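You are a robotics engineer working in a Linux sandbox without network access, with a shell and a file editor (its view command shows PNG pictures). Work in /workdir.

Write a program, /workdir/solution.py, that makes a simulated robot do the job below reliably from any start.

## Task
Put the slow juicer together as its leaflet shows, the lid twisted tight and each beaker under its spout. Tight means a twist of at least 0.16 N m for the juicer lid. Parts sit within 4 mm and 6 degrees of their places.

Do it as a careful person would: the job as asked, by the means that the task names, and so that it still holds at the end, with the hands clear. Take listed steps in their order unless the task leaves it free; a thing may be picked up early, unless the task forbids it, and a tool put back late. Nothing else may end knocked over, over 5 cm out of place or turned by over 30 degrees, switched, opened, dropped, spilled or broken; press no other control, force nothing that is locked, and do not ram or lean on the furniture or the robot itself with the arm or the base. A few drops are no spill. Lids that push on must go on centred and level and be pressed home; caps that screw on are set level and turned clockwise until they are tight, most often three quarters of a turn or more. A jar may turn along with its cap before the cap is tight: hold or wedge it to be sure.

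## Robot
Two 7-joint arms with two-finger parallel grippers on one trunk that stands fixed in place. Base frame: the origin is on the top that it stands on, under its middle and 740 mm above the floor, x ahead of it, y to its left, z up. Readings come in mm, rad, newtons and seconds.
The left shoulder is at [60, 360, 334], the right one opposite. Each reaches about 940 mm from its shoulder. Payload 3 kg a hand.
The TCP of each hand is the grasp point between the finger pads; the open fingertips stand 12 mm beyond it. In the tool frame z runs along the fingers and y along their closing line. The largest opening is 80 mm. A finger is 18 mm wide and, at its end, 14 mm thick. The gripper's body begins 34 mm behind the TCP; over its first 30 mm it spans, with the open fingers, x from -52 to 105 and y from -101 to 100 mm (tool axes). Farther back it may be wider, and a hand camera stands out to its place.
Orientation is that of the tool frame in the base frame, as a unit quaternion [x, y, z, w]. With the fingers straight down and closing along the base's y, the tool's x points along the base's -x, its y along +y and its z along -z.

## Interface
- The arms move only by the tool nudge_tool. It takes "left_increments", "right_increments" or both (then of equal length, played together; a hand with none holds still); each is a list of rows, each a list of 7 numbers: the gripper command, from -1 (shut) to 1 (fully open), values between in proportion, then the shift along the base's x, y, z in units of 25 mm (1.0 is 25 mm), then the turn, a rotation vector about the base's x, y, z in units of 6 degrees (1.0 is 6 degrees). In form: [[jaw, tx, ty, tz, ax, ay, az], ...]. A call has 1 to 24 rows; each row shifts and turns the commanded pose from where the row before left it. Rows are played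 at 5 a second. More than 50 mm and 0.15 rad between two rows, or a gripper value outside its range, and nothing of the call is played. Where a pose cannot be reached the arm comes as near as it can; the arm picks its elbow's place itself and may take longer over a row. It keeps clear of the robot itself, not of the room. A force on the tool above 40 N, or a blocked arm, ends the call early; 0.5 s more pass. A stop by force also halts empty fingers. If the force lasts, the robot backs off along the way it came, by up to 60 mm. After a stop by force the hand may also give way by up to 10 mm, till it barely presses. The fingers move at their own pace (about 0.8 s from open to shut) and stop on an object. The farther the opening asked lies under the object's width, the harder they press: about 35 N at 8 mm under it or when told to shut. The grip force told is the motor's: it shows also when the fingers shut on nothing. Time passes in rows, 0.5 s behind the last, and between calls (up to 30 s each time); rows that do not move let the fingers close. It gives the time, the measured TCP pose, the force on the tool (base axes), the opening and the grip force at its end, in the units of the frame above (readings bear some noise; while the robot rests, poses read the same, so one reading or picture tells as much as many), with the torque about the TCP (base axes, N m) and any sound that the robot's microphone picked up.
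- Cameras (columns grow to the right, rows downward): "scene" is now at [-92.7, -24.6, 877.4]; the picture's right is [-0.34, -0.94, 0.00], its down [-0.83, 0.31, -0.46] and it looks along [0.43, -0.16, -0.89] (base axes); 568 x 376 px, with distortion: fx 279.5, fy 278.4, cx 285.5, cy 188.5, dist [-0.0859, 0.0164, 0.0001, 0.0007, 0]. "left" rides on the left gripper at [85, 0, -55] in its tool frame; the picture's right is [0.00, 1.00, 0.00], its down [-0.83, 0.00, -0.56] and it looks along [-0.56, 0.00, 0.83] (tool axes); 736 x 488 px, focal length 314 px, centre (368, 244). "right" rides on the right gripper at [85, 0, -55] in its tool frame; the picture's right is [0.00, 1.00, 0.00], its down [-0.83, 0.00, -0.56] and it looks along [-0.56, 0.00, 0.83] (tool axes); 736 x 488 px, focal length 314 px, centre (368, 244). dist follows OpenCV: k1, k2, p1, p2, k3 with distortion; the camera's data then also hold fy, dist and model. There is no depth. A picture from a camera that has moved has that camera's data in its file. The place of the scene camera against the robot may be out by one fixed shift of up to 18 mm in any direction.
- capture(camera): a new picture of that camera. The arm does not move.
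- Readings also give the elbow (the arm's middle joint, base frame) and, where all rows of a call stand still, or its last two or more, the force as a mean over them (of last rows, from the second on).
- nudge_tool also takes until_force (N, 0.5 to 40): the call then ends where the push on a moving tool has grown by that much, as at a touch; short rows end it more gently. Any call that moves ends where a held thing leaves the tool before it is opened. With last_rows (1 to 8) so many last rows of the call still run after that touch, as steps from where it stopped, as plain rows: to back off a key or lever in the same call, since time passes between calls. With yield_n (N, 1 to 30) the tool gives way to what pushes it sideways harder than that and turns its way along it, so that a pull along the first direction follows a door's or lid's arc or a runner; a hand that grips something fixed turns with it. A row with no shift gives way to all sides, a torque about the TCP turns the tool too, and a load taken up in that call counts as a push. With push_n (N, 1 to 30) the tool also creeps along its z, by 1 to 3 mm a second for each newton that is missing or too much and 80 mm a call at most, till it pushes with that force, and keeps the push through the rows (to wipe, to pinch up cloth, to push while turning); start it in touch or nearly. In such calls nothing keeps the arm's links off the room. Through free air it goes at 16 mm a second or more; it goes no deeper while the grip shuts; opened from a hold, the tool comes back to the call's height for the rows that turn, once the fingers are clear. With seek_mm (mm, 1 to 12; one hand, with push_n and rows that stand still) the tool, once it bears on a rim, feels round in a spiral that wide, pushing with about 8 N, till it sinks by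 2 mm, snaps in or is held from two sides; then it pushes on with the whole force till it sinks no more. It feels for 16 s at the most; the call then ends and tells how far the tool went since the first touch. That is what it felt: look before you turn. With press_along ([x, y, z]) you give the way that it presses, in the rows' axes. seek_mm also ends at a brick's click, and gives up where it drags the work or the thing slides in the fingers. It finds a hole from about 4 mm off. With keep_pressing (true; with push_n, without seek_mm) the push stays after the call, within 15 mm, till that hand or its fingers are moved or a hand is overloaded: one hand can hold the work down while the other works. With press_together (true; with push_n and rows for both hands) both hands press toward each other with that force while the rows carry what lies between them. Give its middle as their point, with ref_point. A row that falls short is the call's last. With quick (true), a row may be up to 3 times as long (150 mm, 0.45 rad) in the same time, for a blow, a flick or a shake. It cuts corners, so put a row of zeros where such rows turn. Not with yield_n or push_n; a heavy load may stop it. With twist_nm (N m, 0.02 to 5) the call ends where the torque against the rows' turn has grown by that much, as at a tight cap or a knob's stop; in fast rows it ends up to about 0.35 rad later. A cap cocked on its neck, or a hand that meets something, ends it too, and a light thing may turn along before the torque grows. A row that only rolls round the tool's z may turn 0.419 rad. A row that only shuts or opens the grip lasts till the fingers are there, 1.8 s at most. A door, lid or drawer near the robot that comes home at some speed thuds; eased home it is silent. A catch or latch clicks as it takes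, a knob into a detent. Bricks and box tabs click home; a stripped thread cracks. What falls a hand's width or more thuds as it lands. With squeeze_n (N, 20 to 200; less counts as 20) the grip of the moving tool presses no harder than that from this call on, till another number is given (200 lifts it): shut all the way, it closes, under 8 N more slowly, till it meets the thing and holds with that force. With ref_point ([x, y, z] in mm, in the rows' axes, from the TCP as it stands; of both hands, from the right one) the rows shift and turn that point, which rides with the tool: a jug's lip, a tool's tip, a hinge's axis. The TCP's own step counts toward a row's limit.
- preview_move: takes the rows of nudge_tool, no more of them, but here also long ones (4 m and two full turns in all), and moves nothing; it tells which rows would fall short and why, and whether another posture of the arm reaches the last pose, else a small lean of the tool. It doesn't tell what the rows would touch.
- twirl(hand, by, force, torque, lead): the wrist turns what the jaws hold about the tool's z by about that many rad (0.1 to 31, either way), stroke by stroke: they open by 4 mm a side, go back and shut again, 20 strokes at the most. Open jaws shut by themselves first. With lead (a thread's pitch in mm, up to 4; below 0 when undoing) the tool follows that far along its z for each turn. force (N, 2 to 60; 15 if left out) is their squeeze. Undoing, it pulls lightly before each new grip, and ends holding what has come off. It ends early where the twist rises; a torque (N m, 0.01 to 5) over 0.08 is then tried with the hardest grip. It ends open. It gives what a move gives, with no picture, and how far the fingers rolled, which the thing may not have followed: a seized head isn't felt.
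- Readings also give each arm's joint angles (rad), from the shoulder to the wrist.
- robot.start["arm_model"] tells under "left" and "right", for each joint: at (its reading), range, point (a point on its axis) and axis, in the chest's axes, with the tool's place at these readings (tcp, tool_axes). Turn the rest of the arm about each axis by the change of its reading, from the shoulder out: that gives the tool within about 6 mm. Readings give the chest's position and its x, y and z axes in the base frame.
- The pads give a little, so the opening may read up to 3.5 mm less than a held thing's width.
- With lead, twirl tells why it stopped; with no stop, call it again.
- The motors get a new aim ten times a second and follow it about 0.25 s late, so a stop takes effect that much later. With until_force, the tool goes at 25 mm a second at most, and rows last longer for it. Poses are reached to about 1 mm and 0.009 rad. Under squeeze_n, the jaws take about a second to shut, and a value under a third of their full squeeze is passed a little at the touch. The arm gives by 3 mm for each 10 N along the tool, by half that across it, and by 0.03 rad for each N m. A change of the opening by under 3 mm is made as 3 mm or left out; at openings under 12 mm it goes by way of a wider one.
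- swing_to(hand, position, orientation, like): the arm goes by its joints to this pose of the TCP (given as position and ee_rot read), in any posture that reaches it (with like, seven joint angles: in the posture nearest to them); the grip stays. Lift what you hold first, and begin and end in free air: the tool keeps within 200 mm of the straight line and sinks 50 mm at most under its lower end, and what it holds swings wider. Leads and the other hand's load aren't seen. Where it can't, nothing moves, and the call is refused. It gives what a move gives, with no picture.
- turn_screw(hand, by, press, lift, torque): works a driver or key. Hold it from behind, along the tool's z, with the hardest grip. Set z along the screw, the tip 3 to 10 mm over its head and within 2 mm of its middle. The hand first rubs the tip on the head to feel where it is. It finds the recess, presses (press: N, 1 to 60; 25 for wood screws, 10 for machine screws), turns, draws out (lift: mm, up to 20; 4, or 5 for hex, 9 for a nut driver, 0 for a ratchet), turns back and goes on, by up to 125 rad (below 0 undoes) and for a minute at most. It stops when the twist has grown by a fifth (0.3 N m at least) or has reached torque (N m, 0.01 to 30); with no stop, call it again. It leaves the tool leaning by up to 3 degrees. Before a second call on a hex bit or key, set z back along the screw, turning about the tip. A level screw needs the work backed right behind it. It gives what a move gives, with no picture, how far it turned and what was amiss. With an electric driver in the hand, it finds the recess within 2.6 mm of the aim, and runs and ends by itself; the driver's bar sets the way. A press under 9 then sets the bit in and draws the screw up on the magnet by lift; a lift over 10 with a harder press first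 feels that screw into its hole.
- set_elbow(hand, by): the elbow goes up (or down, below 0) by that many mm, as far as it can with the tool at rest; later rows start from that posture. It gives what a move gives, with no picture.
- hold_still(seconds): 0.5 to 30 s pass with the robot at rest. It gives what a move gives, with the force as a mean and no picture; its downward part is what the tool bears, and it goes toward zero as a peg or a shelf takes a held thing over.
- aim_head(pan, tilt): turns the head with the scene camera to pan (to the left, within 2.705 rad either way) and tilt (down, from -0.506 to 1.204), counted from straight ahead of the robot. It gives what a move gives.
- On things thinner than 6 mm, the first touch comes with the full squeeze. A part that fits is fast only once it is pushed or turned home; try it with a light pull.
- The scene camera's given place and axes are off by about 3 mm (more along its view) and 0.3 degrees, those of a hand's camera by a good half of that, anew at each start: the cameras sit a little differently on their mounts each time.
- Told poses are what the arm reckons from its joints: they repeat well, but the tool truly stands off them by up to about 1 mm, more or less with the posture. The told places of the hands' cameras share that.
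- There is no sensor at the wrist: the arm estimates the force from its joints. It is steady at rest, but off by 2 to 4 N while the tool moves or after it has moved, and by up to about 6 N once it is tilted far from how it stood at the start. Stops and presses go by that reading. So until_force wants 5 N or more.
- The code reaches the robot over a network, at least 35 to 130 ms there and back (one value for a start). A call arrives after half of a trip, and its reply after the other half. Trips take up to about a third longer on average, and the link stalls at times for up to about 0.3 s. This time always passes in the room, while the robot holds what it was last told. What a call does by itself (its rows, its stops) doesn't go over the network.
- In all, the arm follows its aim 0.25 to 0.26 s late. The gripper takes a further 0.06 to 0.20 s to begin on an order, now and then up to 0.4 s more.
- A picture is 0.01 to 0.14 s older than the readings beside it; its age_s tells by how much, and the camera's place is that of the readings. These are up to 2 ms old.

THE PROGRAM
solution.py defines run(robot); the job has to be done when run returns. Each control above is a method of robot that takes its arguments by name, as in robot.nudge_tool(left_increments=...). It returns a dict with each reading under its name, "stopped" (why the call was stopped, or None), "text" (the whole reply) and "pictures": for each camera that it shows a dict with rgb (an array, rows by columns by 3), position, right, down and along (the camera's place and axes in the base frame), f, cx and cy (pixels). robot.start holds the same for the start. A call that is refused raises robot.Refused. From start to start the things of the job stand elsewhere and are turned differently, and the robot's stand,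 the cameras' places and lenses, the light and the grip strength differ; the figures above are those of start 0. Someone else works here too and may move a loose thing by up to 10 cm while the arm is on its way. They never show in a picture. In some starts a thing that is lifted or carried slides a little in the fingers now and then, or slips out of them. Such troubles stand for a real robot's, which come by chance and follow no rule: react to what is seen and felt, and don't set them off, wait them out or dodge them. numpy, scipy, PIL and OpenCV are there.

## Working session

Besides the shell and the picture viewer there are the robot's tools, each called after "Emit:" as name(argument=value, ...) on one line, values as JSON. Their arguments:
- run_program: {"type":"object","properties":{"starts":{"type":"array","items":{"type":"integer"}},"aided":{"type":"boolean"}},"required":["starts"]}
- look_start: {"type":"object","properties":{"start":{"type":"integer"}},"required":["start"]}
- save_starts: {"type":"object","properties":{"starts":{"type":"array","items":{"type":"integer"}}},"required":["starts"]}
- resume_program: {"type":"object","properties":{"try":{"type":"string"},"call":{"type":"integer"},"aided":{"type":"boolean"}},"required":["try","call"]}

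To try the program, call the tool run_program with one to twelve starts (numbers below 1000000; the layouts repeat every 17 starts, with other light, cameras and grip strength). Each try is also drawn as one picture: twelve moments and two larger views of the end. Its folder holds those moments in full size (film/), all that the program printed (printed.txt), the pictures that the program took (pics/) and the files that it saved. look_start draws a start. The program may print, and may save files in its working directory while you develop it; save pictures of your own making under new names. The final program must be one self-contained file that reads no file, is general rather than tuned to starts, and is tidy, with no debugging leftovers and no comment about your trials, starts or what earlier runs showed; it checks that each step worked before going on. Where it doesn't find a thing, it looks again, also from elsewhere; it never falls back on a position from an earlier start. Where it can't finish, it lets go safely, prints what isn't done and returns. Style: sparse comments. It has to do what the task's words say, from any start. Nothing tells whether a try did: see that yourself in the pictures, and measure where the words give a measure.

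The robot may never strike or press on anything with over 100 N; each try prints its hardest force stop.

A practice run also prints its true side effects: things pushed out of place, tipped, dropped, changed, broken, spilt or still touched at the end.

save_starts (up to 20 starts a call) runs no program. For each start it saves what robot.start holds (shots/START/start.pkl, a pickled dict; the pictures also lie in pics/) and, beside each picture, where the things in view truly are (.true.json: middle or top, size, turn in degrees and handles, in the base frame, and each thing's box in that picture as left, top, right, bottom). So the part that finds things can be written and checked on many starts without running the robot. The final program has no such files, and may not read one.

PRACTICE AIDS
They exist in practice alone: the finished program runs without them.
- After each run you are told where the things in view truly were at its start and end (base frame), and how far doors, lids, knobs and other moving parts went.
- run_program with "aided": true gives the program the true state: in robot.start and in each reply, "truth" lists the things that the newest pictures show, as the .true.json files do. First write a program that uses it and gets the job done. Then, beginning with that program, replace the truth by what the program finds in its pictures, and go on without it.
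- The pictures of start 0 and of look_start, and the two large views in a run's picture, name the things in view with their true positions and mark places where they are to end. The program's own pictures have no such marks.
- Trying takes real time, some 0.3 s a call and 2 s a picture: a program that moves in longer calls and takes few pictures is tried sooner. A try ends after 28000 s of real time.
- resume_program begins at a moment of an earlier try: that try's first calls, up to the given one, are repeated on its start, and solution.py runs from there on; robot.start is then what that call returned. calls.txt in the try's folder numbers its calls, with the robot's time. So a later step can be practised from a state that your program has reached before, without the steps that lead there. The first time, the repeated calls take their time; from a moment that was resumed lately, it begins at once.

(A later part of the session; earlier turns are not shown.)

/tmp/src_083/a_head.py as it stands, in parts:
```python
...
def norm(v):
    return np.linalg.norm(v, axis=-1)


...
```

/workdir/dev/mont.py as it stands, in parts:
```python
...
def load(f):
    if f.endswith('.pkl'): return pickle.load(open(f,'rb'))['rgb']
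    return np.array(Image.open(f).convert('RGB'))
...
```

Emit:
run_program(starts=[81,82,83,84,85,86,87,88,89,90])

```text
start 81: the program ran to its end; ended at 1033 s after 762 calls; force stops 0; side effects: none; picture: runs/083_start81/film.png
truly, at the start (base frame, mm): juicer base middle [321.0, -223.0, 67.0], turned -2.0 degrees; juice beaker middle [313.0, 26.0, 38.0], turned -117.0 degrees; foam strainer middle [173.0, 229.0, 12.0], turned -22.0 degrees; pulp beaker middle [244.0, 341.0, 40.0], turned 13.0 degrees; shaft seal middle [296.0, 181.0, 5.0], turned 177.0 degrees; wiper cage middle [147.0, -41.0, 29.0], turned 148.0 degrees; sieve cone middle [201.0, -391.0, 35.0], turned 143.0 degrees; juicing bowl middle [440.0, 90.0, 25.0], turned -90.0 degrees; hopper middle [466.0, -634.0, 18.0], turned 135.0 degrees; juicer lid middle [518.0, -436.0, 46.0], turned 59.0 degrees; juicer leaflet middle [627.0, 99.0, 133.0], turned -89.0 degrees
truly, at the end (base frame, mm): juicer base middle [321.0, -223.0, 67.0], turned -2.0 degrees; juice beaker middle [422.0, -226.0, 45.0], turned -88.0 degrees; foam strainer middle [423.0, -225.0, 79.0], turned 30.0 degrees; pulp beaker middle [219.0, -220.0, 47.0], turned 178.0 degrees; shaft seal middle [321.0, -224.0, 109.0], turned 147.0 degrees; wiper cage middle [321.0, -223.0, 133.0], turned 178.0 degrees; pusher middle [321.0, -224.0, 231.0], turned -177.0 degrees; sieve cone middle [322.0, -224.0, 139.0], turned -77.0 degrees; auger middle [321.0, -223.0, 151.0], turned 58.0 degrees; juicing bowl middle [320.0, -216.0, 125.0], turned -3.0 degrees; hopper middle [321.0, -224.0, 234.0], turned 177.0 degrees; juicer lid middle [320.0, -224.0, 186.0], turned -19.0 degrees
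sieve: it slipped out of the fingers
the juicer is assembled

start 82: the program ran to its end; ended at 889 s after 680 calls; force stops 0; side effects: none; picture: runs/083_start82/film.png
truly, at the start (base frame, mm): juicer base middle [366.0, 23.0, 67.0], turned -89.0 degrees; juice beaker middle [374.0, 451.0, 38.0], turned 155.0 degrees; foam strainer middle [154.0, 236.0, 12.0], turned 22.0 degrees; pulp beaker middle [264.0, 487.0, 40.0], turned -5.0 degrees; shaft seal middle [224.0, -84.0, 5.0], turned 47.0 degrees; wiper cage middle [304.0, 313.0, 29.0], turned 88.0 degrees; pusher middle [465.0, -421.0, 41.0], turned 24.0 degrees; sieve cone middle [168.0, 57.0, 35.0], turned 47.0 degrees; auger middle [189.0, -217.0, 37.0], turned -130.0 degrees; juicing bowl middle [440.0, 290.0, 25.0], turned -90.0 degrees; hopper middle [277.0, -419.0, 18.0], turned -72.0 degrees; juicer lid middle [475.0, -246.0, 46.0], turned 77.0 degrees; juicer leaflet middle [628.0, 278.0, 133.0], turned -89.0 degrees
truly, at the end (base frame, mm): juicer base middle [366.0, 23.0, 67.0], turned -89.0 degrees; juice beaker middle [368.0, -80.0, 45.0], turned -86.0 degrees; foam strainer middle [367.0, -79.0, 79.0], turned -26.0 degrees; pulp beaker middle [365.0, 126.0, 47.0], turned 42.0 degrees; wiper cage middle [366.0, 23.0, 133.0], turned 91.0 degrees; pusher middle [365.0, 23.0, 231.0], turned -167.0 degrees; sieve cone middle [365.0, 24.0, 139.0], turned -42.0 degrees; auger middle [365.0, 23.0, 151.0], turned -28.0 degrees; juicing bowl middle [373.0, 24.0, 125.0], turned -90.0 degrees; hopper middle [365.0, 24.0, 234.0], turned 24.0 degrees; juicer lid middle [365.0, 24.0, 186.0], turned 30.0 degrees
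juice: it has been moved
pusher: it slipped out of the fingers
the juicer is assembled

start 83: the program ran to its end; ended at 824 s after 649 calls; force stops 0; side effects: none; picture: runs/083_start83/film.png
truly, at the start (base frame, mm): juicer base middle [411.0, -170.0, 67.0], turned -100.0 degrees; juice beaker middle [451.0, 267.0, 38.0], turned -1.0 degrees; foam strainer middle [166.0, 102.0, 12.0], turned -179.0 degrees; pulp beaker middle [349.0, 260.0, 40.0], turned 122.0 degrees; shaft seal middle [130.0, -53.0, 5.0], turned -174.0 degrees; wiper cage middle [142.0, 203.0, 29.0], turned 87.0 degrees; pusher middle [394.0, -682.0, 41.0], turned 1.0 degrees; sieve cone middle [290.0, -447.0, 35.0], turned -163.0 degrees; auger middle [139.0, -158.0, 37.0], turned -73.0 degrees; juicing bowl middle [401.0, 99.0, 25.0], turned -92.0 degrees; hopper middle [606.0, -520.0, 18.0], turned 73.0 degrees; juicer lid middle [466.0, -467.0, 46.0], turned -180.0 degrees; juicer leaflet middle [636.0, 85.0, 133.0], turned -90.0 degrees
truly, at the end (base frame, mm): juicer base middle [411.0, -170.0, 67.0], turned -100.0 degrees; juice beaker middle [395.0, -271.0, 45.0], turned 95.0 degrees; foam strainer middle [394.0, -271.0, 79.0], turned 170.0 degrees; pulp beaker middle [429.0, -71.0, 47.0], turned -114.0 degrees; shaft seal middle [412.0, -170.0, 109.0], turned -97.0 degrees; wiper cage middle [413.0, -171.0, 133.0], turned 80.0 degrees; pusher middle [413.0, -169.0, 231.0], turned 96.0 degrees; sieve cone middle [412.0, -170.0, 139.0], turned 113.0 degrees; auger middle [411.0, -170.0, 151.0], turned -101.0 degrees; juicing bowl middle [420.0, -171.0, 125.0], turned -101.0 degrees; hopper middle [412.0, -169.0, 234.0], turned 106.0 degrees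; juicer lid middle [412.0, -169.0, 186.0], turned -176.0 degrees
the juicer is assembled

start 84: the program ran to its end; ended at 890 s after 706 calls; force stops 0; side effects: none; picture: runs/083_start84/film.png
truly, at the start (base frame, mm): juicer base middle [423.0, -75.0, 67.0], turned -94.0 degrees; juice beaker middle [255.0, 364.0, 38.0], turned 57.0 degrees; foam strainer middle [69.0, 227.0, 12.0], turned 15.0 degrees; pulp beaker middle [388.0, 442.0, 40.0], turned -26.0 degrees; shaft seal middle [185.0, -112.0, 5.0], turned 10.0 degrees; wiper cage middle [190.0, 156.0, 29.0], turned -106.0 degrees; pusher middle [208.0, -308.0, 41.0], turned 22.0 degrees; sieve cone middle [179.0, -8.0, 35.0], turned -169.0 degrees; auger middle [321.0, -308.0, 37.0], turned 156.0 degrees; juicing bowl middle [407.0, 217.0, 25.0], turned -93.0 degrees; juicer lid middle [467.0, -374.0, 46.0], turned 17.0 degrees; juicer leaflet middle [636.0, 185.0, 133.0], turned -90.0 degrees
truly, at the end (base frame, mm): juicer base middle [423.0, -75.0, 67.0], turned -94.0 degrees; juice beaker middle [417.0, -177.0, 45.0], turned -66.0 degrees; foam strainer middle [417.0, -177.0, 79.0], turned -61.0 degrees; pulp beaker middle [429.0, 25.0, 47.0], turned -45.0 degrees; shaft seal middle [422.0, -75.0, 109.0], turned 97.0 degrees; wiper cage middle [424.0, -76.0, 133.0], turned -95.0 degrees; pusher middle [423.0, -75.0, 231.0], turned 18.0 degrees; sieve cone middle [422.0, -76.0, 139.0], turned -142.0 degrees; auger middle [423.0, -75.0, 151.0], turned 145.0 degrees; juicing bowl middle [431.0, -75.0, 125.0], turned -95.0 degrees; hopper middle [423.0, -74.0, 234.0], turned 34.0 degrees; juicer lid middle [423.0, -74.0, 186.0], turned -18.0 degrees
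the juicer is assembled

start 85: the program ran to its end; ended at 1282 s after 971 calls; force stops 0; side effects: none; picture: runs/083_start85/film.png
truly, at the start (base frame, mm): juicer base middle [359.0, -185.0, 67.0], turned -90.0 degrees; juice beaker middle [476.0, 270.0, 38.0], turned -67.0 degrees; foam strainer middle [169.0, 264.0, 12.0], turned -3.0 degrees; pulp beaker middle [323.0, 280.0, 40.0], turned 107.0 degrees; shaft seal middle [107.0, -72.0, 5.0], turned 42.0 degrees; wiper cage middle [210.0, 137.0, 29.0], turned -166.0 degrees; sieve cone middle [165.0, -249.0, 35.0], turned -173.0 degrees; juicing bowl middle [383.0, 113.0, 25.0], turned -85.0 degrees; hopper middle [607.0, -465.0, 18.0], turned 50.0 degrees; juicer lid middle [437.0, -428.0, 46.0], turned 122.0 degrees; juicer leaflet middle [636.0, 85.0, 133.0], turned -90.0 degrees
truly, at the end (base frame, mm): juicer base middle [359.0, -185.0, 67.0], turned -90.0 degrees; juice beaker middle [359.0, -287.0, 45.0], turned 113.0 degrees; foam strainer middle [359.0, -286.0, 79.0], turned -61.0 degrees; pulp beaker middle [359.0, -82.0, 47.0], turned -164.0 degrees; shaft seal middle [359.0, -184.0, 109.0], turned 56.0 degrees; wiper cage middle [359.0, -184.0, 133.0], turned 89.0 degrees; pusher middle [359.0, -184.0, 231.0], turned -123.0 degrees; sieve cone middle [359.0, -183.0, 139.0], turned -129.0 degrees; auger middle [360.0, -185.0, 151.0], turned 29.0 degrees; juicing bowl middle [368.0, -184.0, 125.0], turned -91.0 degrees; hopper middle [359.0, -184.0, 234.0], turned 73.0 degrees; juicer lid middle [360.0, -184.0, 186.0], turned 125.0 degrees
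auger: the left arm stopped in row 7 (left hand): the held thing left the tool; the commanded pose is now the measured one
auger: it slipped out of the fingers
auger: it is not where it was seen
lid: it slipped out of the fingers
pusher: the right arm stopped in row 5 (right hand): the held thing left the tool; the commanded pose is now the measured one
pusher: it slipped out of the fingers
the juicer is assembled

start 86: the program ran to its end; ended at 744 s after 580 calls; force stops 0; side effects: none; picture: runs/083_start86/film.png
truly, at the start (base frame, mm): juicer base middle [336.0, 35.0, 67.0], turned -177.0 degrees; juice beaker middle [460.0, 499.0, 38.0], turned -50.0 degrees; foam strainer middle [264.0, 245.0, 12.0], turned 75.0 degrees; pulp beaker middle [215.0, 583.0, 40.0], turned -58.0 degrees; shaft seal middle [124.0, 174.0, 5.0], turned -101.0 degrees; wiper cage middle [201.0, 438.0, 29.0], turned -106.0 degrees; pusher middle [385.0, -345.0, 41.0], turned -126.0 degrees; sieve cone middle [256.0, -202.0, 35.0], turned 150.0 degrees; auger middle [292.0, -328.0, 37.0], turned 6.0 degrees; juicing bowl middle [405.0, 254.0, 25.0], turned -85.0 degrees; hopper middle [526.0, -327.0, 18.0], turned -26.0 degrees; juicer lid middle [502.0, -180.0, 46.0], turned -92.0 degrees; juicer leaflet middle [625.0, 322.0, 133.0], turned -88.0 degrees
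truly, at the end (base frame, mm): juicer base middle [336.0, 35.0, 67.0], turned -177.0 degrees; juice beaker middle [234.0, 31.0, 45.0], turned -46.0 degrees; foam strainer middle [234.0, 30.0, 79.0], turned -58.0 degrees; pulp beaker middle [437.0, 39.0, 47.0], turned -101.0 degrees; wiper cage middle [337.0, 35.0, 133.0], turned -179.0 degrees; pusher middle [338.0, 34.0, 231.0], turned -78.0 degrees; sieve cone middle [338.0, 36.0, 139.0], turned -89.0 degrees; auger middle [336.0, 36.0, 151.0], turned -58.0 degrees; juicing bowl middle [338.0, 27.0, 125.0], turned -179.0 degrees; hopper middle [338.0, 35.0, 234.0], turned 83.0 degrees; juicer lid middle [338.0, 35.0, 186.0], turned -152.0 degrees
the juicer is assembled

start 87: the program ran to its end; ended at 796 s after 632 calls; force stops 0; side effects: none; picture: runs/083_start87/film.png
truly, at the start (base frame, mm): juicer base middle [459.0, -39.0, 67.0], turned 6.0 degrees; juice beaker middle [415.0, 419.0, 38.0], turned -35.0 degrees; foam strainer middle [373.0, 517.0, 12.0], turned -100.0 degrees; pulp beaker middle [263.0, 416.0, 40.0], turned 73.0 degrees; shaft seal middle [233.0, -9.0, 5.0], turned -20.0 degrees; wiper cage middle [95.0, 192.0, 29.0], turned 27.0 degrees; pusher middle [337.0, -419.0, 41.0], turned 116.0 degrees; sieve cone middle [230.0, -293.0, 35.0], turned -88.0 degrees; auger middle [185.0, -159.0, 37.0], turned 167.0 degrees; juicing bowl middle [413.0, 199.0, 25.0], turned -111.0 degrees; hopper middle [458.0, -464.0, 18.0], turned -12.0 degrees; juicer lid middle [517.0, -274.0, 46.0], turned 125.0 degrees; juicer leaflet middle [636.0, 285.0, 133.0], turned -90.0 degrees
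truly, at the end (base frame, mm): juicer base middle [459.0, -39.0, 67.0], turned 6.0 degrees; juice beaker middle [561.0, -27.0, 45.0], turned -163.0 degrees; foam strainer middle [562.0, -28.0, 79.0], turned 111.0 degrees; pulp beaker middle [358.0, -51.0, 47.0], turned -70.0 degrees; shaft seal middle [459.0, -40.0, 109.0], turned 63.0 degrees; wiper cage middle [458.0, -40.0, 133.0], turned 6.0 degrees; pusher middle [459.0, -40.0, 231.0], turned 167.0 degrees; sieve cone middle [459.0, -40.0, 139.0], turned 8.0 degrees; auger middle [459.0, -39.0, 151.0], turned -173.0 degrees; juicing bowl middle [457.0, -32.0, 125.0], turned 5.0 degrees; hopper middle [459.0, -40.0, 234.0], turned -18.0 degrees; juicer lid middle [458.0, -40.0, 186.0], turned 130.0 degrees
strainer: the left arm stopped in row 5 (left hand): the held thing left the tool; the commanded pose is now the measured one
strainer: it slipped out of the fingers
auger: it slipped out of the fingers
the juicer is assembled

start 88: the program ran to its end; ended at 1060 s after 823 calls; force stops 0; side effects: none; picture: runs/083_start88/film.png
truly, at the start (base frame, mm): juicer base middle [220.0, -98.0, 67.0], turned 175.0 degrees; juice beaker middle [133.0, 184.0, 38.0], turned -74.0 degrees; foam strainer middle [221.0, 432.0, 12.0], turned 141.0 degrees; pulp beaker middle [352.0, 330.0, 40.0], turned 91.0 degrees; shaft seal middle [182.0, 73.0, 5.0], turned 82.0 degrees; wiper cage middle [287.0, 230.0, 29.0], turned -90.0 degrees; pusher middle [384.0, -299.0, 41.0], turned -43.0 degrees; sieve cone middle [491.0, -486.0, 35.0], turned 59.0 degrees; auger middle [195.0, -393.0, 37.0], turned -59.0 degrees; juicing bowl middle [437.0, 167.0, 25.0], turned -87.0 degrees;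 hopper middle [314.0, -484.0, 18.0], turned 147.0 degrees; juicer lid middle [566.0, -187.0, 46.0], turned -130.0 degrees; juicer leaflet middle [629.0, 173.0, 133.0], turned -91.0 degrees
truly, at the end (base frame, mm): juicer base middle [220.0, -98.0, 67.0], turned 175.0 degrees; juice beaker middle [118.0, -88.0, 45.0], turned -50.0 degrees; foam strainer middle [118.0, -89.0, 79.0], turned -55.0 degrees; pulp beaker middle [321.0, -109.0, 47.0], turned -170.0 degrees; wiper cage middle [220.0, -98.0, 133.0], turned -6.0 degrees; pusher middle [221.0, -99.0, 231.0], turned 56.0 degrees; sieve cone middle [221.0, -99.0, 139.0], turned -158.0 degrees; auger middle [220.0, -98.0, 151.0], turned -67.0 degrees; juicing bowl middle [220.0, -107.0, 125.0], turned 174.0 degrees; hopper middle [220.0, -99.0, 234.0], turned 123.0 degrees; juicer lid middle [220.0, -99.0, 186.0], turned -152.0 degrees
hopper: it does not go into its seat
the juicer is assembled

start 89: the program ran to its end; ended at 1028 s after 788 calls; force stops 0; side effects: none; picture: runs/083_start89/film.png
truly, at the start (base frame, mm): juicer base middle [409.0, -72.0, 67.0], turned -97.0 degrees; juice beaker middle [462.0, 340.0, 38.0], turned 77.0 degrees; foam strainer middle [310.0, 442.0, 12.0], turned 172.0 degrees; pulp beaker middle [378.0, 330.0, 40.0], turned -90.0 degrees; shaft seal middle [272.0, 352.0, 5.0], turned -11.0 degrees; wiper cage middle [187.0, 203.0, 29.0], turned 67.0 degrees; pusher middle [302.0, -318.0, 41.0], turned 175.0 degrees; sieve cone middle [216.0, -100.0, 35.0], turned 64.0 degrees; auger middle [301.0, -399.0, 37.0], turned -106.0 degrees; juicing bowl middle [393.0, 207.0, 25.0], turned 176.0 degrees; hopper middle [474.0, -546.0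, 18.0], turned -109.0 degrees; juicer lid middle [430.0, -332.0, 46.0], turned 106.0 degrees; juicer leaflet middle [636.0, 185.0, 133.0], turned -90.0 degrees
truly, at the end (base frame, mm): juicer base middle [409.0, -72.0, 67.0], turned -97.0 degrees; juice beaker middle [395.0, -173.0, 45.0], turned 144.0 degrees; foam strainer middle [396.0, -173.0, 79.0], turned 75.0 degrees; pulp beaker middle [422.0, 28.0, 47.0], turned 67.0 degrees; shaft seal middle [409.0, -73.0, 109.0], turned -67.0 degrees; wiper cage middle [409.0, -73.0, 133.0], turned 83.0 degrees; pusher middle [410.0, -72.0, 231.0], turned 137.0 degrees; sieve cone middle [408.0, -74.0, 139.0], turned 42.0 degrees; auger middle [409.0, -72.0, 151.0], turned 143.0 degrees; juicing bowl middle [418.0, -72.0, 125.0], turned -99.0 degrees; hopper middle [410.0, -71.0, 234.0], turned 17.0 degrees; juicer lid middle [410.0, -71.0, 186.0], turned 21.0 degrees
bowl: it slipped out of the fingers
seal: it slipped out of the fingers
the juicer is assembled

start 90: the program ran to its end; ended at 958 s after 733 calls; force stops 1, the hardest at 40 N; side effects: none; picture: runs/083_start90/film.png
truly, at the start (base frame, mm): juicer base middle [209.0, 66.0, 67.0], turned 92.0 degrees; juice beaker middle [445.0, 549.0, 38.0], turned 173.0 degrees; foam strainer middle [443.0, 188.0, 12.0], turned 83.0 degrees; pulp beaker middle [256.0, 574.0, 40.0], turned 10.0 degrees; shaft seal middle [527.0, -16.0, 5.0], turned 169.0 degrees; wiper cage middle [220.0, 322.0, 29.0], turned -96.0 degrees; pusher middle [518.0, -246.0, 41.0], turned -9.0 degrees; sieve cone middle [334.0, -194.0, 35.0], turned -108.0 degrees; auger middle [625.0, 29.0, 37.0], turned 108.0 degrees; juicing bowl middle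 [432.0, 367.0, 25.0], turned -86.0 degrees; hopper middle [356.0, -384.0, 18.0], turned -98.0 degrees; juicer lid middle [402.0, 54.0, 46.0], turned -170.0 degrees; juicer leaflet middle [624.0, 312.0, 133.0], turned -90.0 degrees
truly, at the end (base frame, mm): juicer base middle [209.0, 66.0, 67.0], turned 92.0 degrees; juice beaker middle [205.0, 168.0, 45.0], turned -124.0 degrees; foam strainer middle [206.0, 169.0, 79.0], turned -50.0 degrees; pulp beaker middle [213.0, -35.0, 47.0], turned -123.0 degrees; shaft seal middle [209.0, 67.0, 109.0], turned -124.0 degrees; wiper cage middle [210.0, 66.0, 133.0], turned -87.0 degrees; pusher middle [209.0, 65.0, 231.0], turned 98.0 degrees; sieve cone middle [208.0, 66.0, 139.0], turned 59.0 degrees; auger middle [209.0, 66.0, 151.0], turned 91.0 degrees; juicing bowl middle [201.0, 66.0, 125.0], turned 92.0 degrees; hopper middle [209.0, 66.0, 234.0], turned 132.0 degrees; juicer lid middle [209.0, 66.0, 186.0], turned 87.0 degrees
bowl: it slipped out of the fingers
the juicer is assembled
```

```bash
cd /workdir; cmp solution.py /tmp/solution_083.py && echo same; cat > /tmp/ends083.txt <<'EOF'
81: juicer base middle [321.0, -223.0, 67.0], turned -2.0 degrees; juice beaker middle [422.0, -226.0, 45.0], turned -88.0 degrees; foam strainer middle [423.0, -225.0, 79.0], turned 30.0 degrees; pulp beaker middle [219.0, -220.0, 47.0], turned 178.0 degrees; shaft seal middle [321.0, -224.0, 109.0], turned 147.0 degrees; wiper cage middle [321.0, -223.0, 133.0], turned 178.0 degrees; pusher middle [321.0, -224.0, 231.0], turned -177.0 degrees; sieve cone middle [322.0, -224.0, 139.0], turned -77.0 degrees; auger middle [321.0, -223.0, 151.0], turned 58.0 degrees; juicing bowl middle [320.0, -216.0, 125.0], turned -3.0 degrees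; hopper middle [321.0, -224.0, 234.0], turned 177.0 degrees; juicer lid middle [320.0, -224.0, 186.0], turned -19.0 degrees
82: juicer base middle [366.0, 23.0, 67.0], turned -89.0 degrees; juice beaker middle [368.0, -80.0, 45.0], turned -86.0 degrees; foam strainer middle [367.0, -79.0, 79.0], turned -26.0 degrees; pulp beaker middle [365.0, 126.0, 47.0], turned 42.0 degrees; wiper cage middle [366.0, 23.0, 133.0], turned 91.0 degrees; pusher middle [365.0, 23.0, 231.0], turned -167.0 degrees; sieve cone middle [365.0, 24.0, 139.0], turned -42.0 degrees; auger middle [365.0, 23.0, 151.0], turned -28.0 degrees; juicing bowl middle [373.0, 24.0, 125.0], turned -90.0 degrees; hopper middle [365.0, 24.0, 234.0], turned 24.0 degrees; juicer lid middle [365.0, 24.0, 186.0], turned 30.0 degrees
83: juicer base middle [411.0, -170.0, 67.0], turned -100.0 degrees; juice beaker middle [395.0, -271.0, 45.0], turned 95.0 degrees; foam strainer middle [394.0, -271.0, 79.0], turned 170.0 degrees; pulp beaker middle [429.0, -71.0, 47.0], turned -114.0 degrees; shaft seal middle [412.0, -170.0, 109.0], turned -97.0 degrees; wiper cage middle [413.0, -171.0, 133.0], turned 80.0 degrees; pusher middle [413.0, -169.0, 231.0], turned 96.0 degrees; sieve cone middle [412.0, -170.0, 139.0], turned 113.0 degrees; auger middle [411.0, -170.0, 151.0], turned -101.0 degrees; juicing bowl middle [420.0, -171.0, 125.0], turned -101.0 degrees; hopper middle [412.0, -169.0, 234.0], turned 106.0 degrees; juicer lid middle [412.0, -169.0, 186.0], turned -176.0 degrees
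84: juicer base middle [423.0, -75.0, 67.0], turned -94.0 degrees; juice beaker middle [417.0, -177.0, 45.0], turned -66.0 degrees; foam strainer middle [417.0, -177.0, 79.0], turned -61.0 degrees; pulp beaker middle [429.0, 25.0, 47.0], turned -45.0 degrees; shaft seal middle [422.0, -75.0, 109.0], turned 97.0 degrees; wiper cage middle [424.0, -76.0, 133.0], turned -95.0 degrees; pusher middle [423.0, -75.0, 231.0], turned 18.0 degrees; sieve cone middle [422.0, -76.0, 139.0], turned -142.0 degrees; auger middle [423.0, -75.0, 151.0], turned 145.0 degrees; juicing bowl middle [431.0, -75.0, 125.0], turned -95.0 degrees; hopper middle [423.0, -74.0, 234.0], turned 34.0 degrees; juicer lid middle [423.0, -74.0, 186.0], turned -18.0 degrees
85: juicer base middle [359.0, -185.0, 67.0], turned -90.0 degrees; juice beaker middle [359.0, -287.0, 45.0], turned 113.0 degrees; foam strainer middle [359.0, -286.0, 79.0], turned -61.0 degrees; pulp beaker middle [359.0, -82.0, 47.0], turned -164.0 degrees; shaft seal middle [359.0, -184.0, 109.0], turned 56.0 degrees; wiper cage middle [359.0, -184.0, 133.0], turned 89.0 degrees; pusher middle [359.0, -184.0, 231.0], turned -123.0 degrees; sieve cone middle [359.0, -183.0, 139.0], turned -129.0 degrees; auger middle [360.0, -185.0, 151.0], turned 29.0 degrees; juicing bowl middle [368.0, -184.0, 125.0], turned -91.0 degrees; hopper middle [359.0, -184.0, 234.0], turned 73.0 degrees; juicer lid middle [360.0, -184.0, 186.0], turned 125.0 degrees
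86: juicer base middle [336.0, 35.0, 67.0], turned -177.0 degrees; juice beaker middle [234.0, 31.0, 45.0], turned -46.0 degrees; foam strainer middle [234.0, 30.0, 79.0], turned -58.0 degrees; pulp beaker middle [437.0, 39.0, 47.0], turned -101.0 degrees; wiper cage middle [337.0, 35.0, 133.0], turned -179.0 degrees; pusher middle [338.0, 34.0, 231.0], turned -78.0 degrees; sieve cone middle [338.0, 36.0, 139.0], turned -89.0 degrees; auger middle [336.0, 36.0, 151.0], turned -58.0 degrees; juicing bowl middle [338.0, 27.0, 125.0], turned -179.0 degrees; hopper middle [338.0, 35.0, 234.0], turned 83.0 degrees; juicer lid middle [338.0, 35.0, 186.0], turned -152.0 degrees
87: juicer base middle [459.0, -39.0, 67.0], turned 6.0 degrees; juice beaker middle [561.0, -27.0, 45.0], turned -163.0 degrees; foam strainer middle [562.0, -28.0, 79.0], turned 111.0 degrees; pulp beaker middle [358.0, -51.0, 47.0], turned -70.0 degrees; shaft seal middle [459.0, -40.0, 109.0], turned 63.0 degrees; wiper cage middle [458.0, -40.0, 133.0], turned 6.0 degrees; pusher middle [459.0, -40.0, 231.0], turned 167.0 degrees; sieve cone middle [459.0, -40.0, 139.0], turned 8.0 degrees; auger middle [459.0, -39.0, 151.0], turned -173.0 degrees; juicing bowl middle [457.0, -32.0, 125.0], turned 5.0 degrees; hopper middle [459.0, -40.0, 234.0], turned -18.0 degrees; juicer lid middle [458.0, -40.0, 186.0], turned 130.0 degrees
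88: juicer base middle [220.0, -98.0, 67.0], turned 175.0 degrees; juice beaker middle [118.0, -88.0, 45.0], turned -50.0 degrees; foam strainer middle [118.0, -89.0, 79.0], turned -55.0 degrees; pulp beaker middle [321.0, -109.0, 47.0], turned -170.0 degrees; wiper cage middle [220.0, -98.0, 133.0], turned -6.0 degrees; pusher middle [221.0, -99.0, 231.0], turned 56.0 degrees; sieve cone middle [221.0, -99.0, 139.0], turned -158.0 degrees; auger middle [220.0, -98.0, 151.0], turned -67.0 degrees; juicing bowl middle [220.0, -107.0, 125.0], turned 174.0 degrees; hopper middle [220.0, -99.0, 234.0], turned 123.0 degrees; juicer lid middle [220.0, -99.0, 186.0], turned -152.0 degrees
89: juicer base middle [409.0, -72.0, 67.0], turned -97.0 degrees; juice beaker middle [395.0, -173.0, 45.0], turned 144.0 degrees; foam strainer middle [396.0, -173.0, 79.0], turned 75.0 degrees; pulp beaker middle [422.0, 28.0, 47.0], turned 67.0 degrees; shaft seal middle [409.0, -73.0, 109.0], turned -67.0 degrees; wiper cage middle [409.0, -73.0, 133.0], turned 83.0 degrees; pusher middle [410.0, -72.0, 231.0], turned 137.0 degrees; sieve cone middle [408.0, -74.0, 139.0], turned 42.0 degrees; auger middle [409.0, -72.0, 151.0], turned 143.0 degrees; juicing bowl middle [418.0, -72.0, 125.0], turned -99.0 degrees; hopper middle [410.0, -71.0, 234.0], turned 17.0 degrees; juicer lid middle [410.0, -71.0, 186.0], turned 21.0 degrees
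90: juicer base middle [209.0, 66.0, 67.0], turned 92.0 degrees; juice beaker middle [205.0, 168.0, 45.0], turned -124.0 degrees; foam strainer middle [206.0, 169.0, 79.0], turned -50.0 degrees; pulp beaker middle [213.0, -35.0, 47.0], turned -123.0 degrees; shaft seal middle [209.0, 67.0, 109.0], turned -124.0 degrees; wiper cage middle [210.0, 66.0, 133.0], turned -87.0 degrees; pusher middle [209.0, 65.0, 231.0], turned 98.0 degrees; sieve cone middle [208.0, 66.0, 139.0], turned 59.0 degrees; auger middle [209.0, 66.0, 151.0], turned 91.0 degrees; juicing bowl middle [201.0, 66.0, 125.0], turned 92.0 degrees; hopper middle [209.0, 66.0, 234.0], turned 132.0 degrees; juicer lid middle [209.0, 66.0, 186.0], turned 87.0 degrees
EOF
python dev/ends.py /tmp/ends083.txt; ls runs/083_start90; head -c 1500 runs/083_start90/calls.txt; grep -n -i -E "limit|40 N|stopp" runs/083_start90/calls.txt | head
```

```text
same
81 n=11 worst 1.6 mm (juicing bowl) bowl turn -1 cage turn 0 lid z 186.0
82 n=10 worst 1.4 mm (sieve cone) bowl turn -1 cage turn 0 lid z 186.0
83 n=11 worst 2.2 mm (wiper cage) bowl turn -1 cage turn 0 lid z 186.0
84 n=11 worst 2.1 mm (pulp beaker) bowl turn -1 cage turn -1 lid z 186.0
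85 n=11 worst 2.0 mm (sieve cone) bowl turn -1 cage turn -1 lid z 186.0
86 n=10 worst 2.2 mm (pusher) bowl turn -2 cage turn -2 lid z 186.0
87 n=11 worst 1.6 mm (foam strainer) bowl turn -1 cage turn 0 lid z 186.0
88 n=10 worst 2.2 mm (pulp beaker) bowl turn -1 cage turn -1 lid z 186.0
89 n=11 worst 2.2 mm (sieve cone) bowl turn -2 cage turn 0 lid z 186.0
90 n=11 worst 1.2 mm (foam strainer) bowl turn 0 cage turn 1 lid z 186.0
calls.txt
film
film.png
pics
printed.txt
solution.py
1 2.5 s swing_to
2 4.8 s swing_to
3 4.9 s capture
4 6.4 s swing_to
5 6.5 s capture
6 8.0 s swing_to
7 9.5 s swing_to
8 9.6 s capture
9 11.6 s swing_to
10 13.5 s swing_to
11 13.6 s capture
12 16.3 s swing_to
13 18.9 s swing_to
14 19.0 s capture
15 21.0 s swing_to
16 23.0 s swing_to
17 23.1 s capture
18 24.6 s swing_to
19 24.7 s capture
20 26.2 s swing_to
21 27.7 s swing_to
22 27.8 s capture
23 29.8 s swing_to
24 31.8 s swing_to
25 31.9 s capture
26 34.5 s swing_to
27 37.1 s swing_to
28 37.2 s capture
29 39.3 s swing_to
30 41.4 s swing_to
31 56.9 s swing_to
32 57.0 s capture
33 58.8 s swing_to
34 60.5 s swing_to
35 60.6 s capture
36 62.8 s swing_to
37 65.0 s swing_to
38 65.2 s capture
39 67.6 s swing_to
40 70.0 s swing_to
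41 72.3 s swing_to
42 74.6 s swing_to
43 74.7 s capture
44 77.9 s swing_to
45 79.9 s swing_to
46 82.2 s swing_to
47 82.3 s capture
48 84.2 s swing_to
49 86.0 s swing_to
50 86.1 s capture
51 87.7 s swing_to
52 89.9 s swing_to
53 92.2 s swing_to
54 92.3 s capture
55 94.4 s swing_to
56 96.4 s swing_to
57 98.4 s swing_to
58 100.3 s swing_to
59 102.3 s swing_to
60 102.4 s capture
61 117.5 s swing_to
62 119.6 s swing_to
63 120.4 s nudge_tool
64 123.0 s swing_to
65 123.1 s preview_move
66 123.2 s capture
67 127.7 s nudge_tool
68 127.8 s capture
69 130.3 s nudge_tool
70 130.5 s capture
71 132.7 s nudge_tool
72 134.3 s nudge_tool
73 135.8 s nudge_tool
74 135.8 s capture
75 137.9 s nudge_tool
76 138.8 s swing_to
77 140.4 s nudge_tool
78 141.3 s swing_to
79 142.9 s nudge
```

View /workdir/runs/083_start88/film.png

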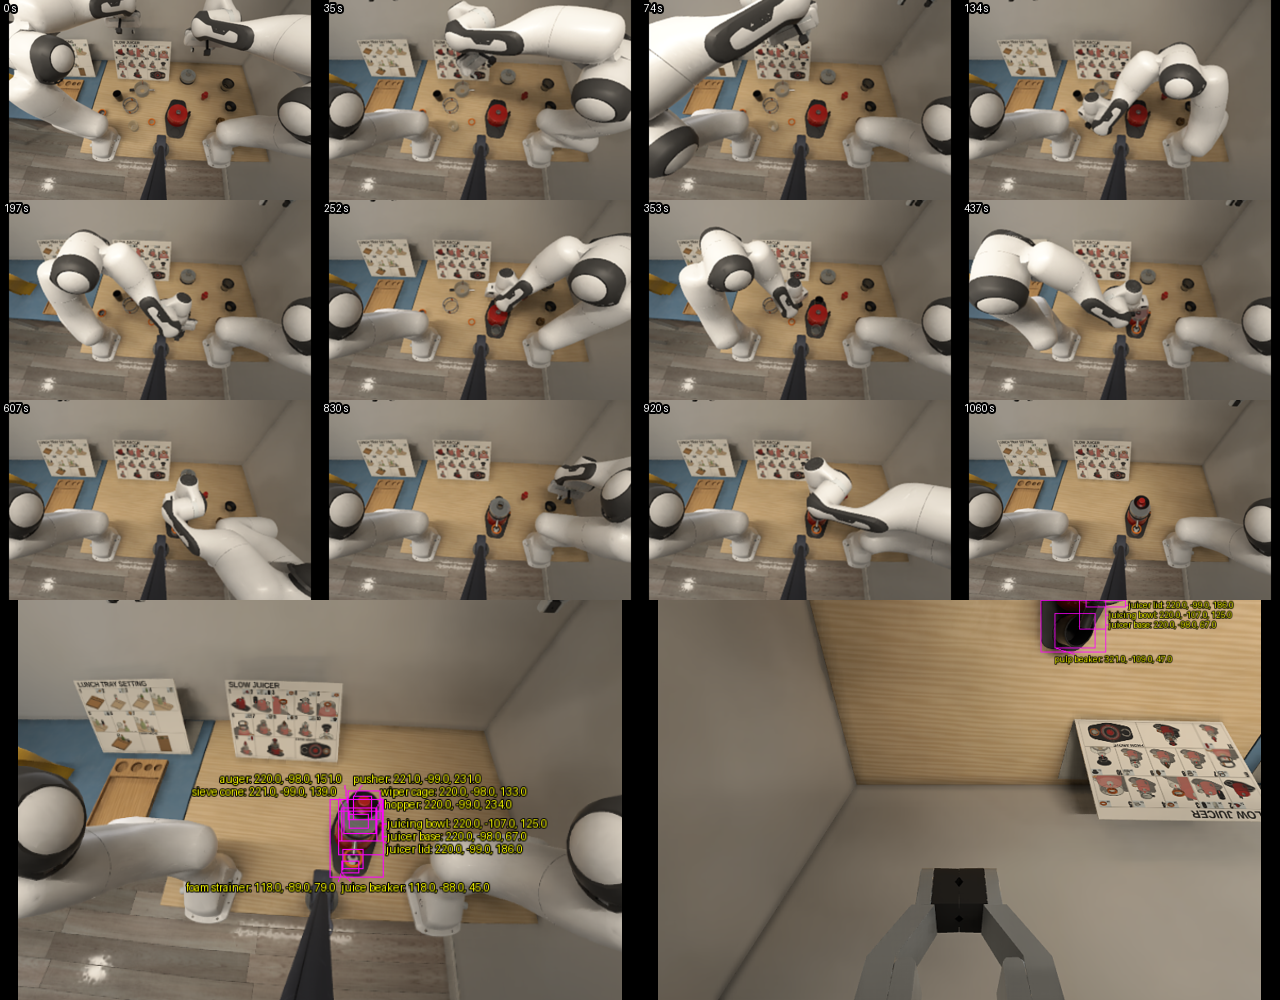

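```bash
cd /workdir; ls runs/083_start82/pics | head -6; ls runs/083_start82/pics/*.png | wc -l; cat > /tmp/sheet.py <<'EOF'
import glob, json, numpy as np, cv2
bases = {82:(366,23), 86:(336,35), 88:(220,-98)}
rows=[]
for s,b in bases.items():
    tiles=[]
    for f in sorted(glob.glob(f'/workdir/runs/083_start{s}/pics/*.png')):
        if 'scene' in f: continue
        try: c=json.load(open(f[:-4]+'.json'))
        except Exception: continue
        d=np.array([*b,112.])-np.array(c['position'])
        z=d@np.array(c['along'])
        if z<50 or np.linalg.norm(d)>330: continue
        u=c['cx']+c['f']*(d@np.array(c['right']))/z; v=c['cy']+c['f']*(d@np.array(c['down']))/z
        r=c['f']*55/z
        im=cv2.imread(f)
        if not (0<u<im.shape[1] and 0<v<im.shape[0]): continue
        t=cv2.resize(cv2.getRectSubPix(im,(int(2*r),int(2*r)),(float(u),float(v))),(128,128),interpolation=cv2.INTER_AREA)
        cv2.putText(t,f"{s}:{f.split('/')[-1][:3]}",(2,12),0,0.4,(0,255,255),1)
        tiles.append(t)
    tiles=tiles[:30]; tiles+= [np.zeros_like(tiles[0])]*(30-len(tiles))
    rows+= [np.hstack(tiles[i:i+10]) for i in (0,10,20)]
cv2.imwrite('/tmp/seal_sheet.png',np.vstack(rows))
EOF
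python /tmp/sheet.py
```

```text
000_left.json
000_left.png
000_right.json
000_right.png
000_scene.json
000_scene.png
119
```

View /tmp/seal_sheet.png

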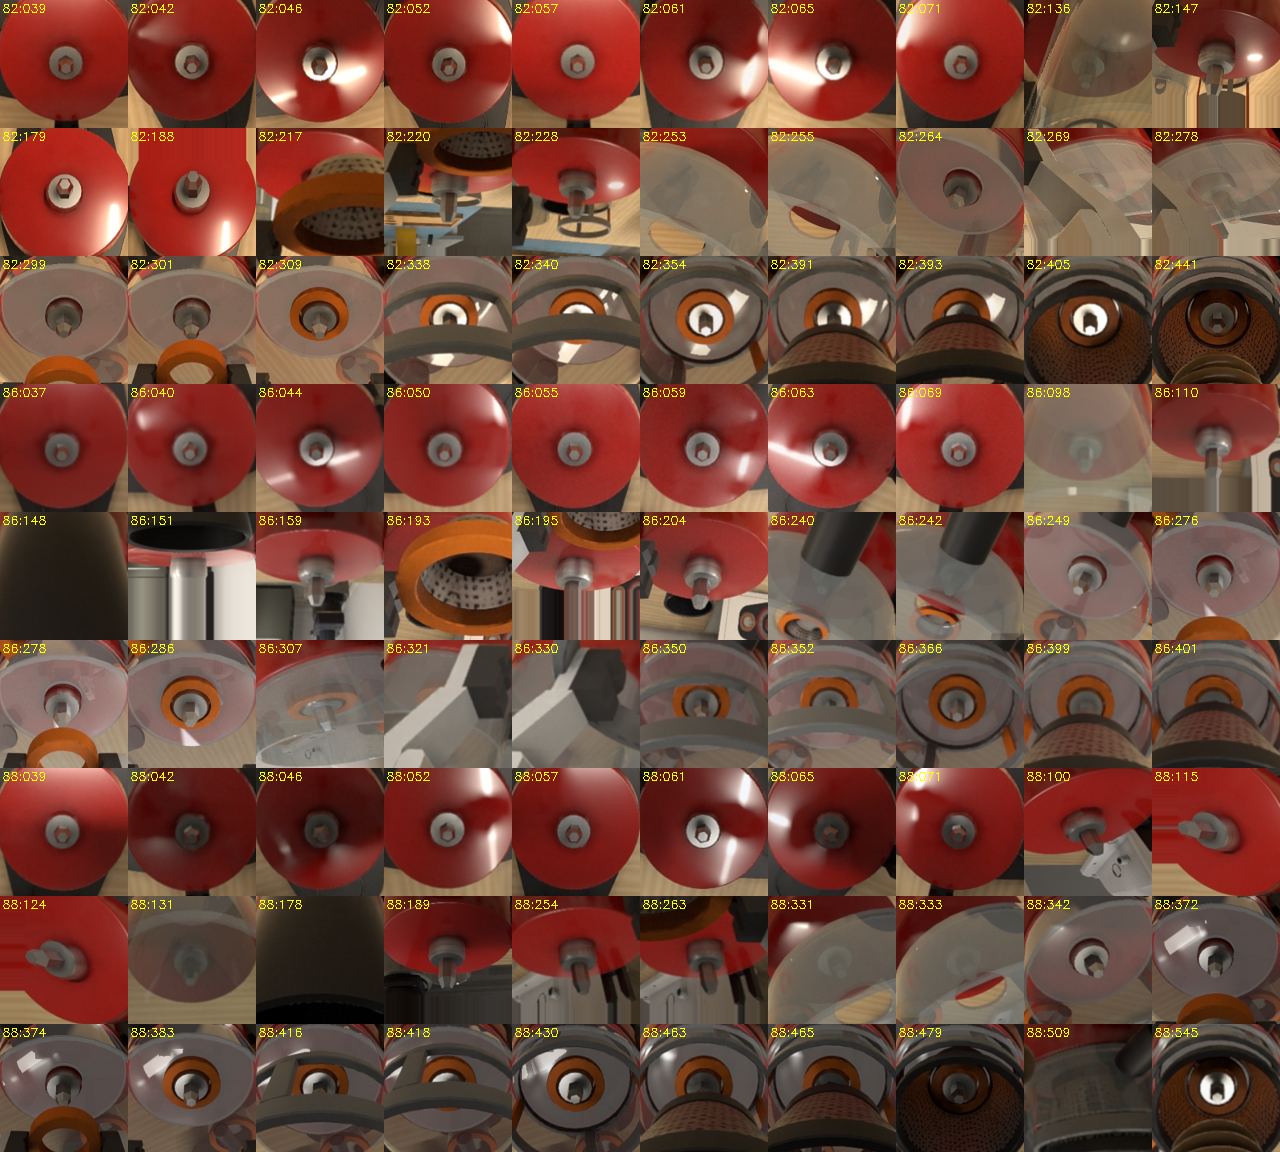

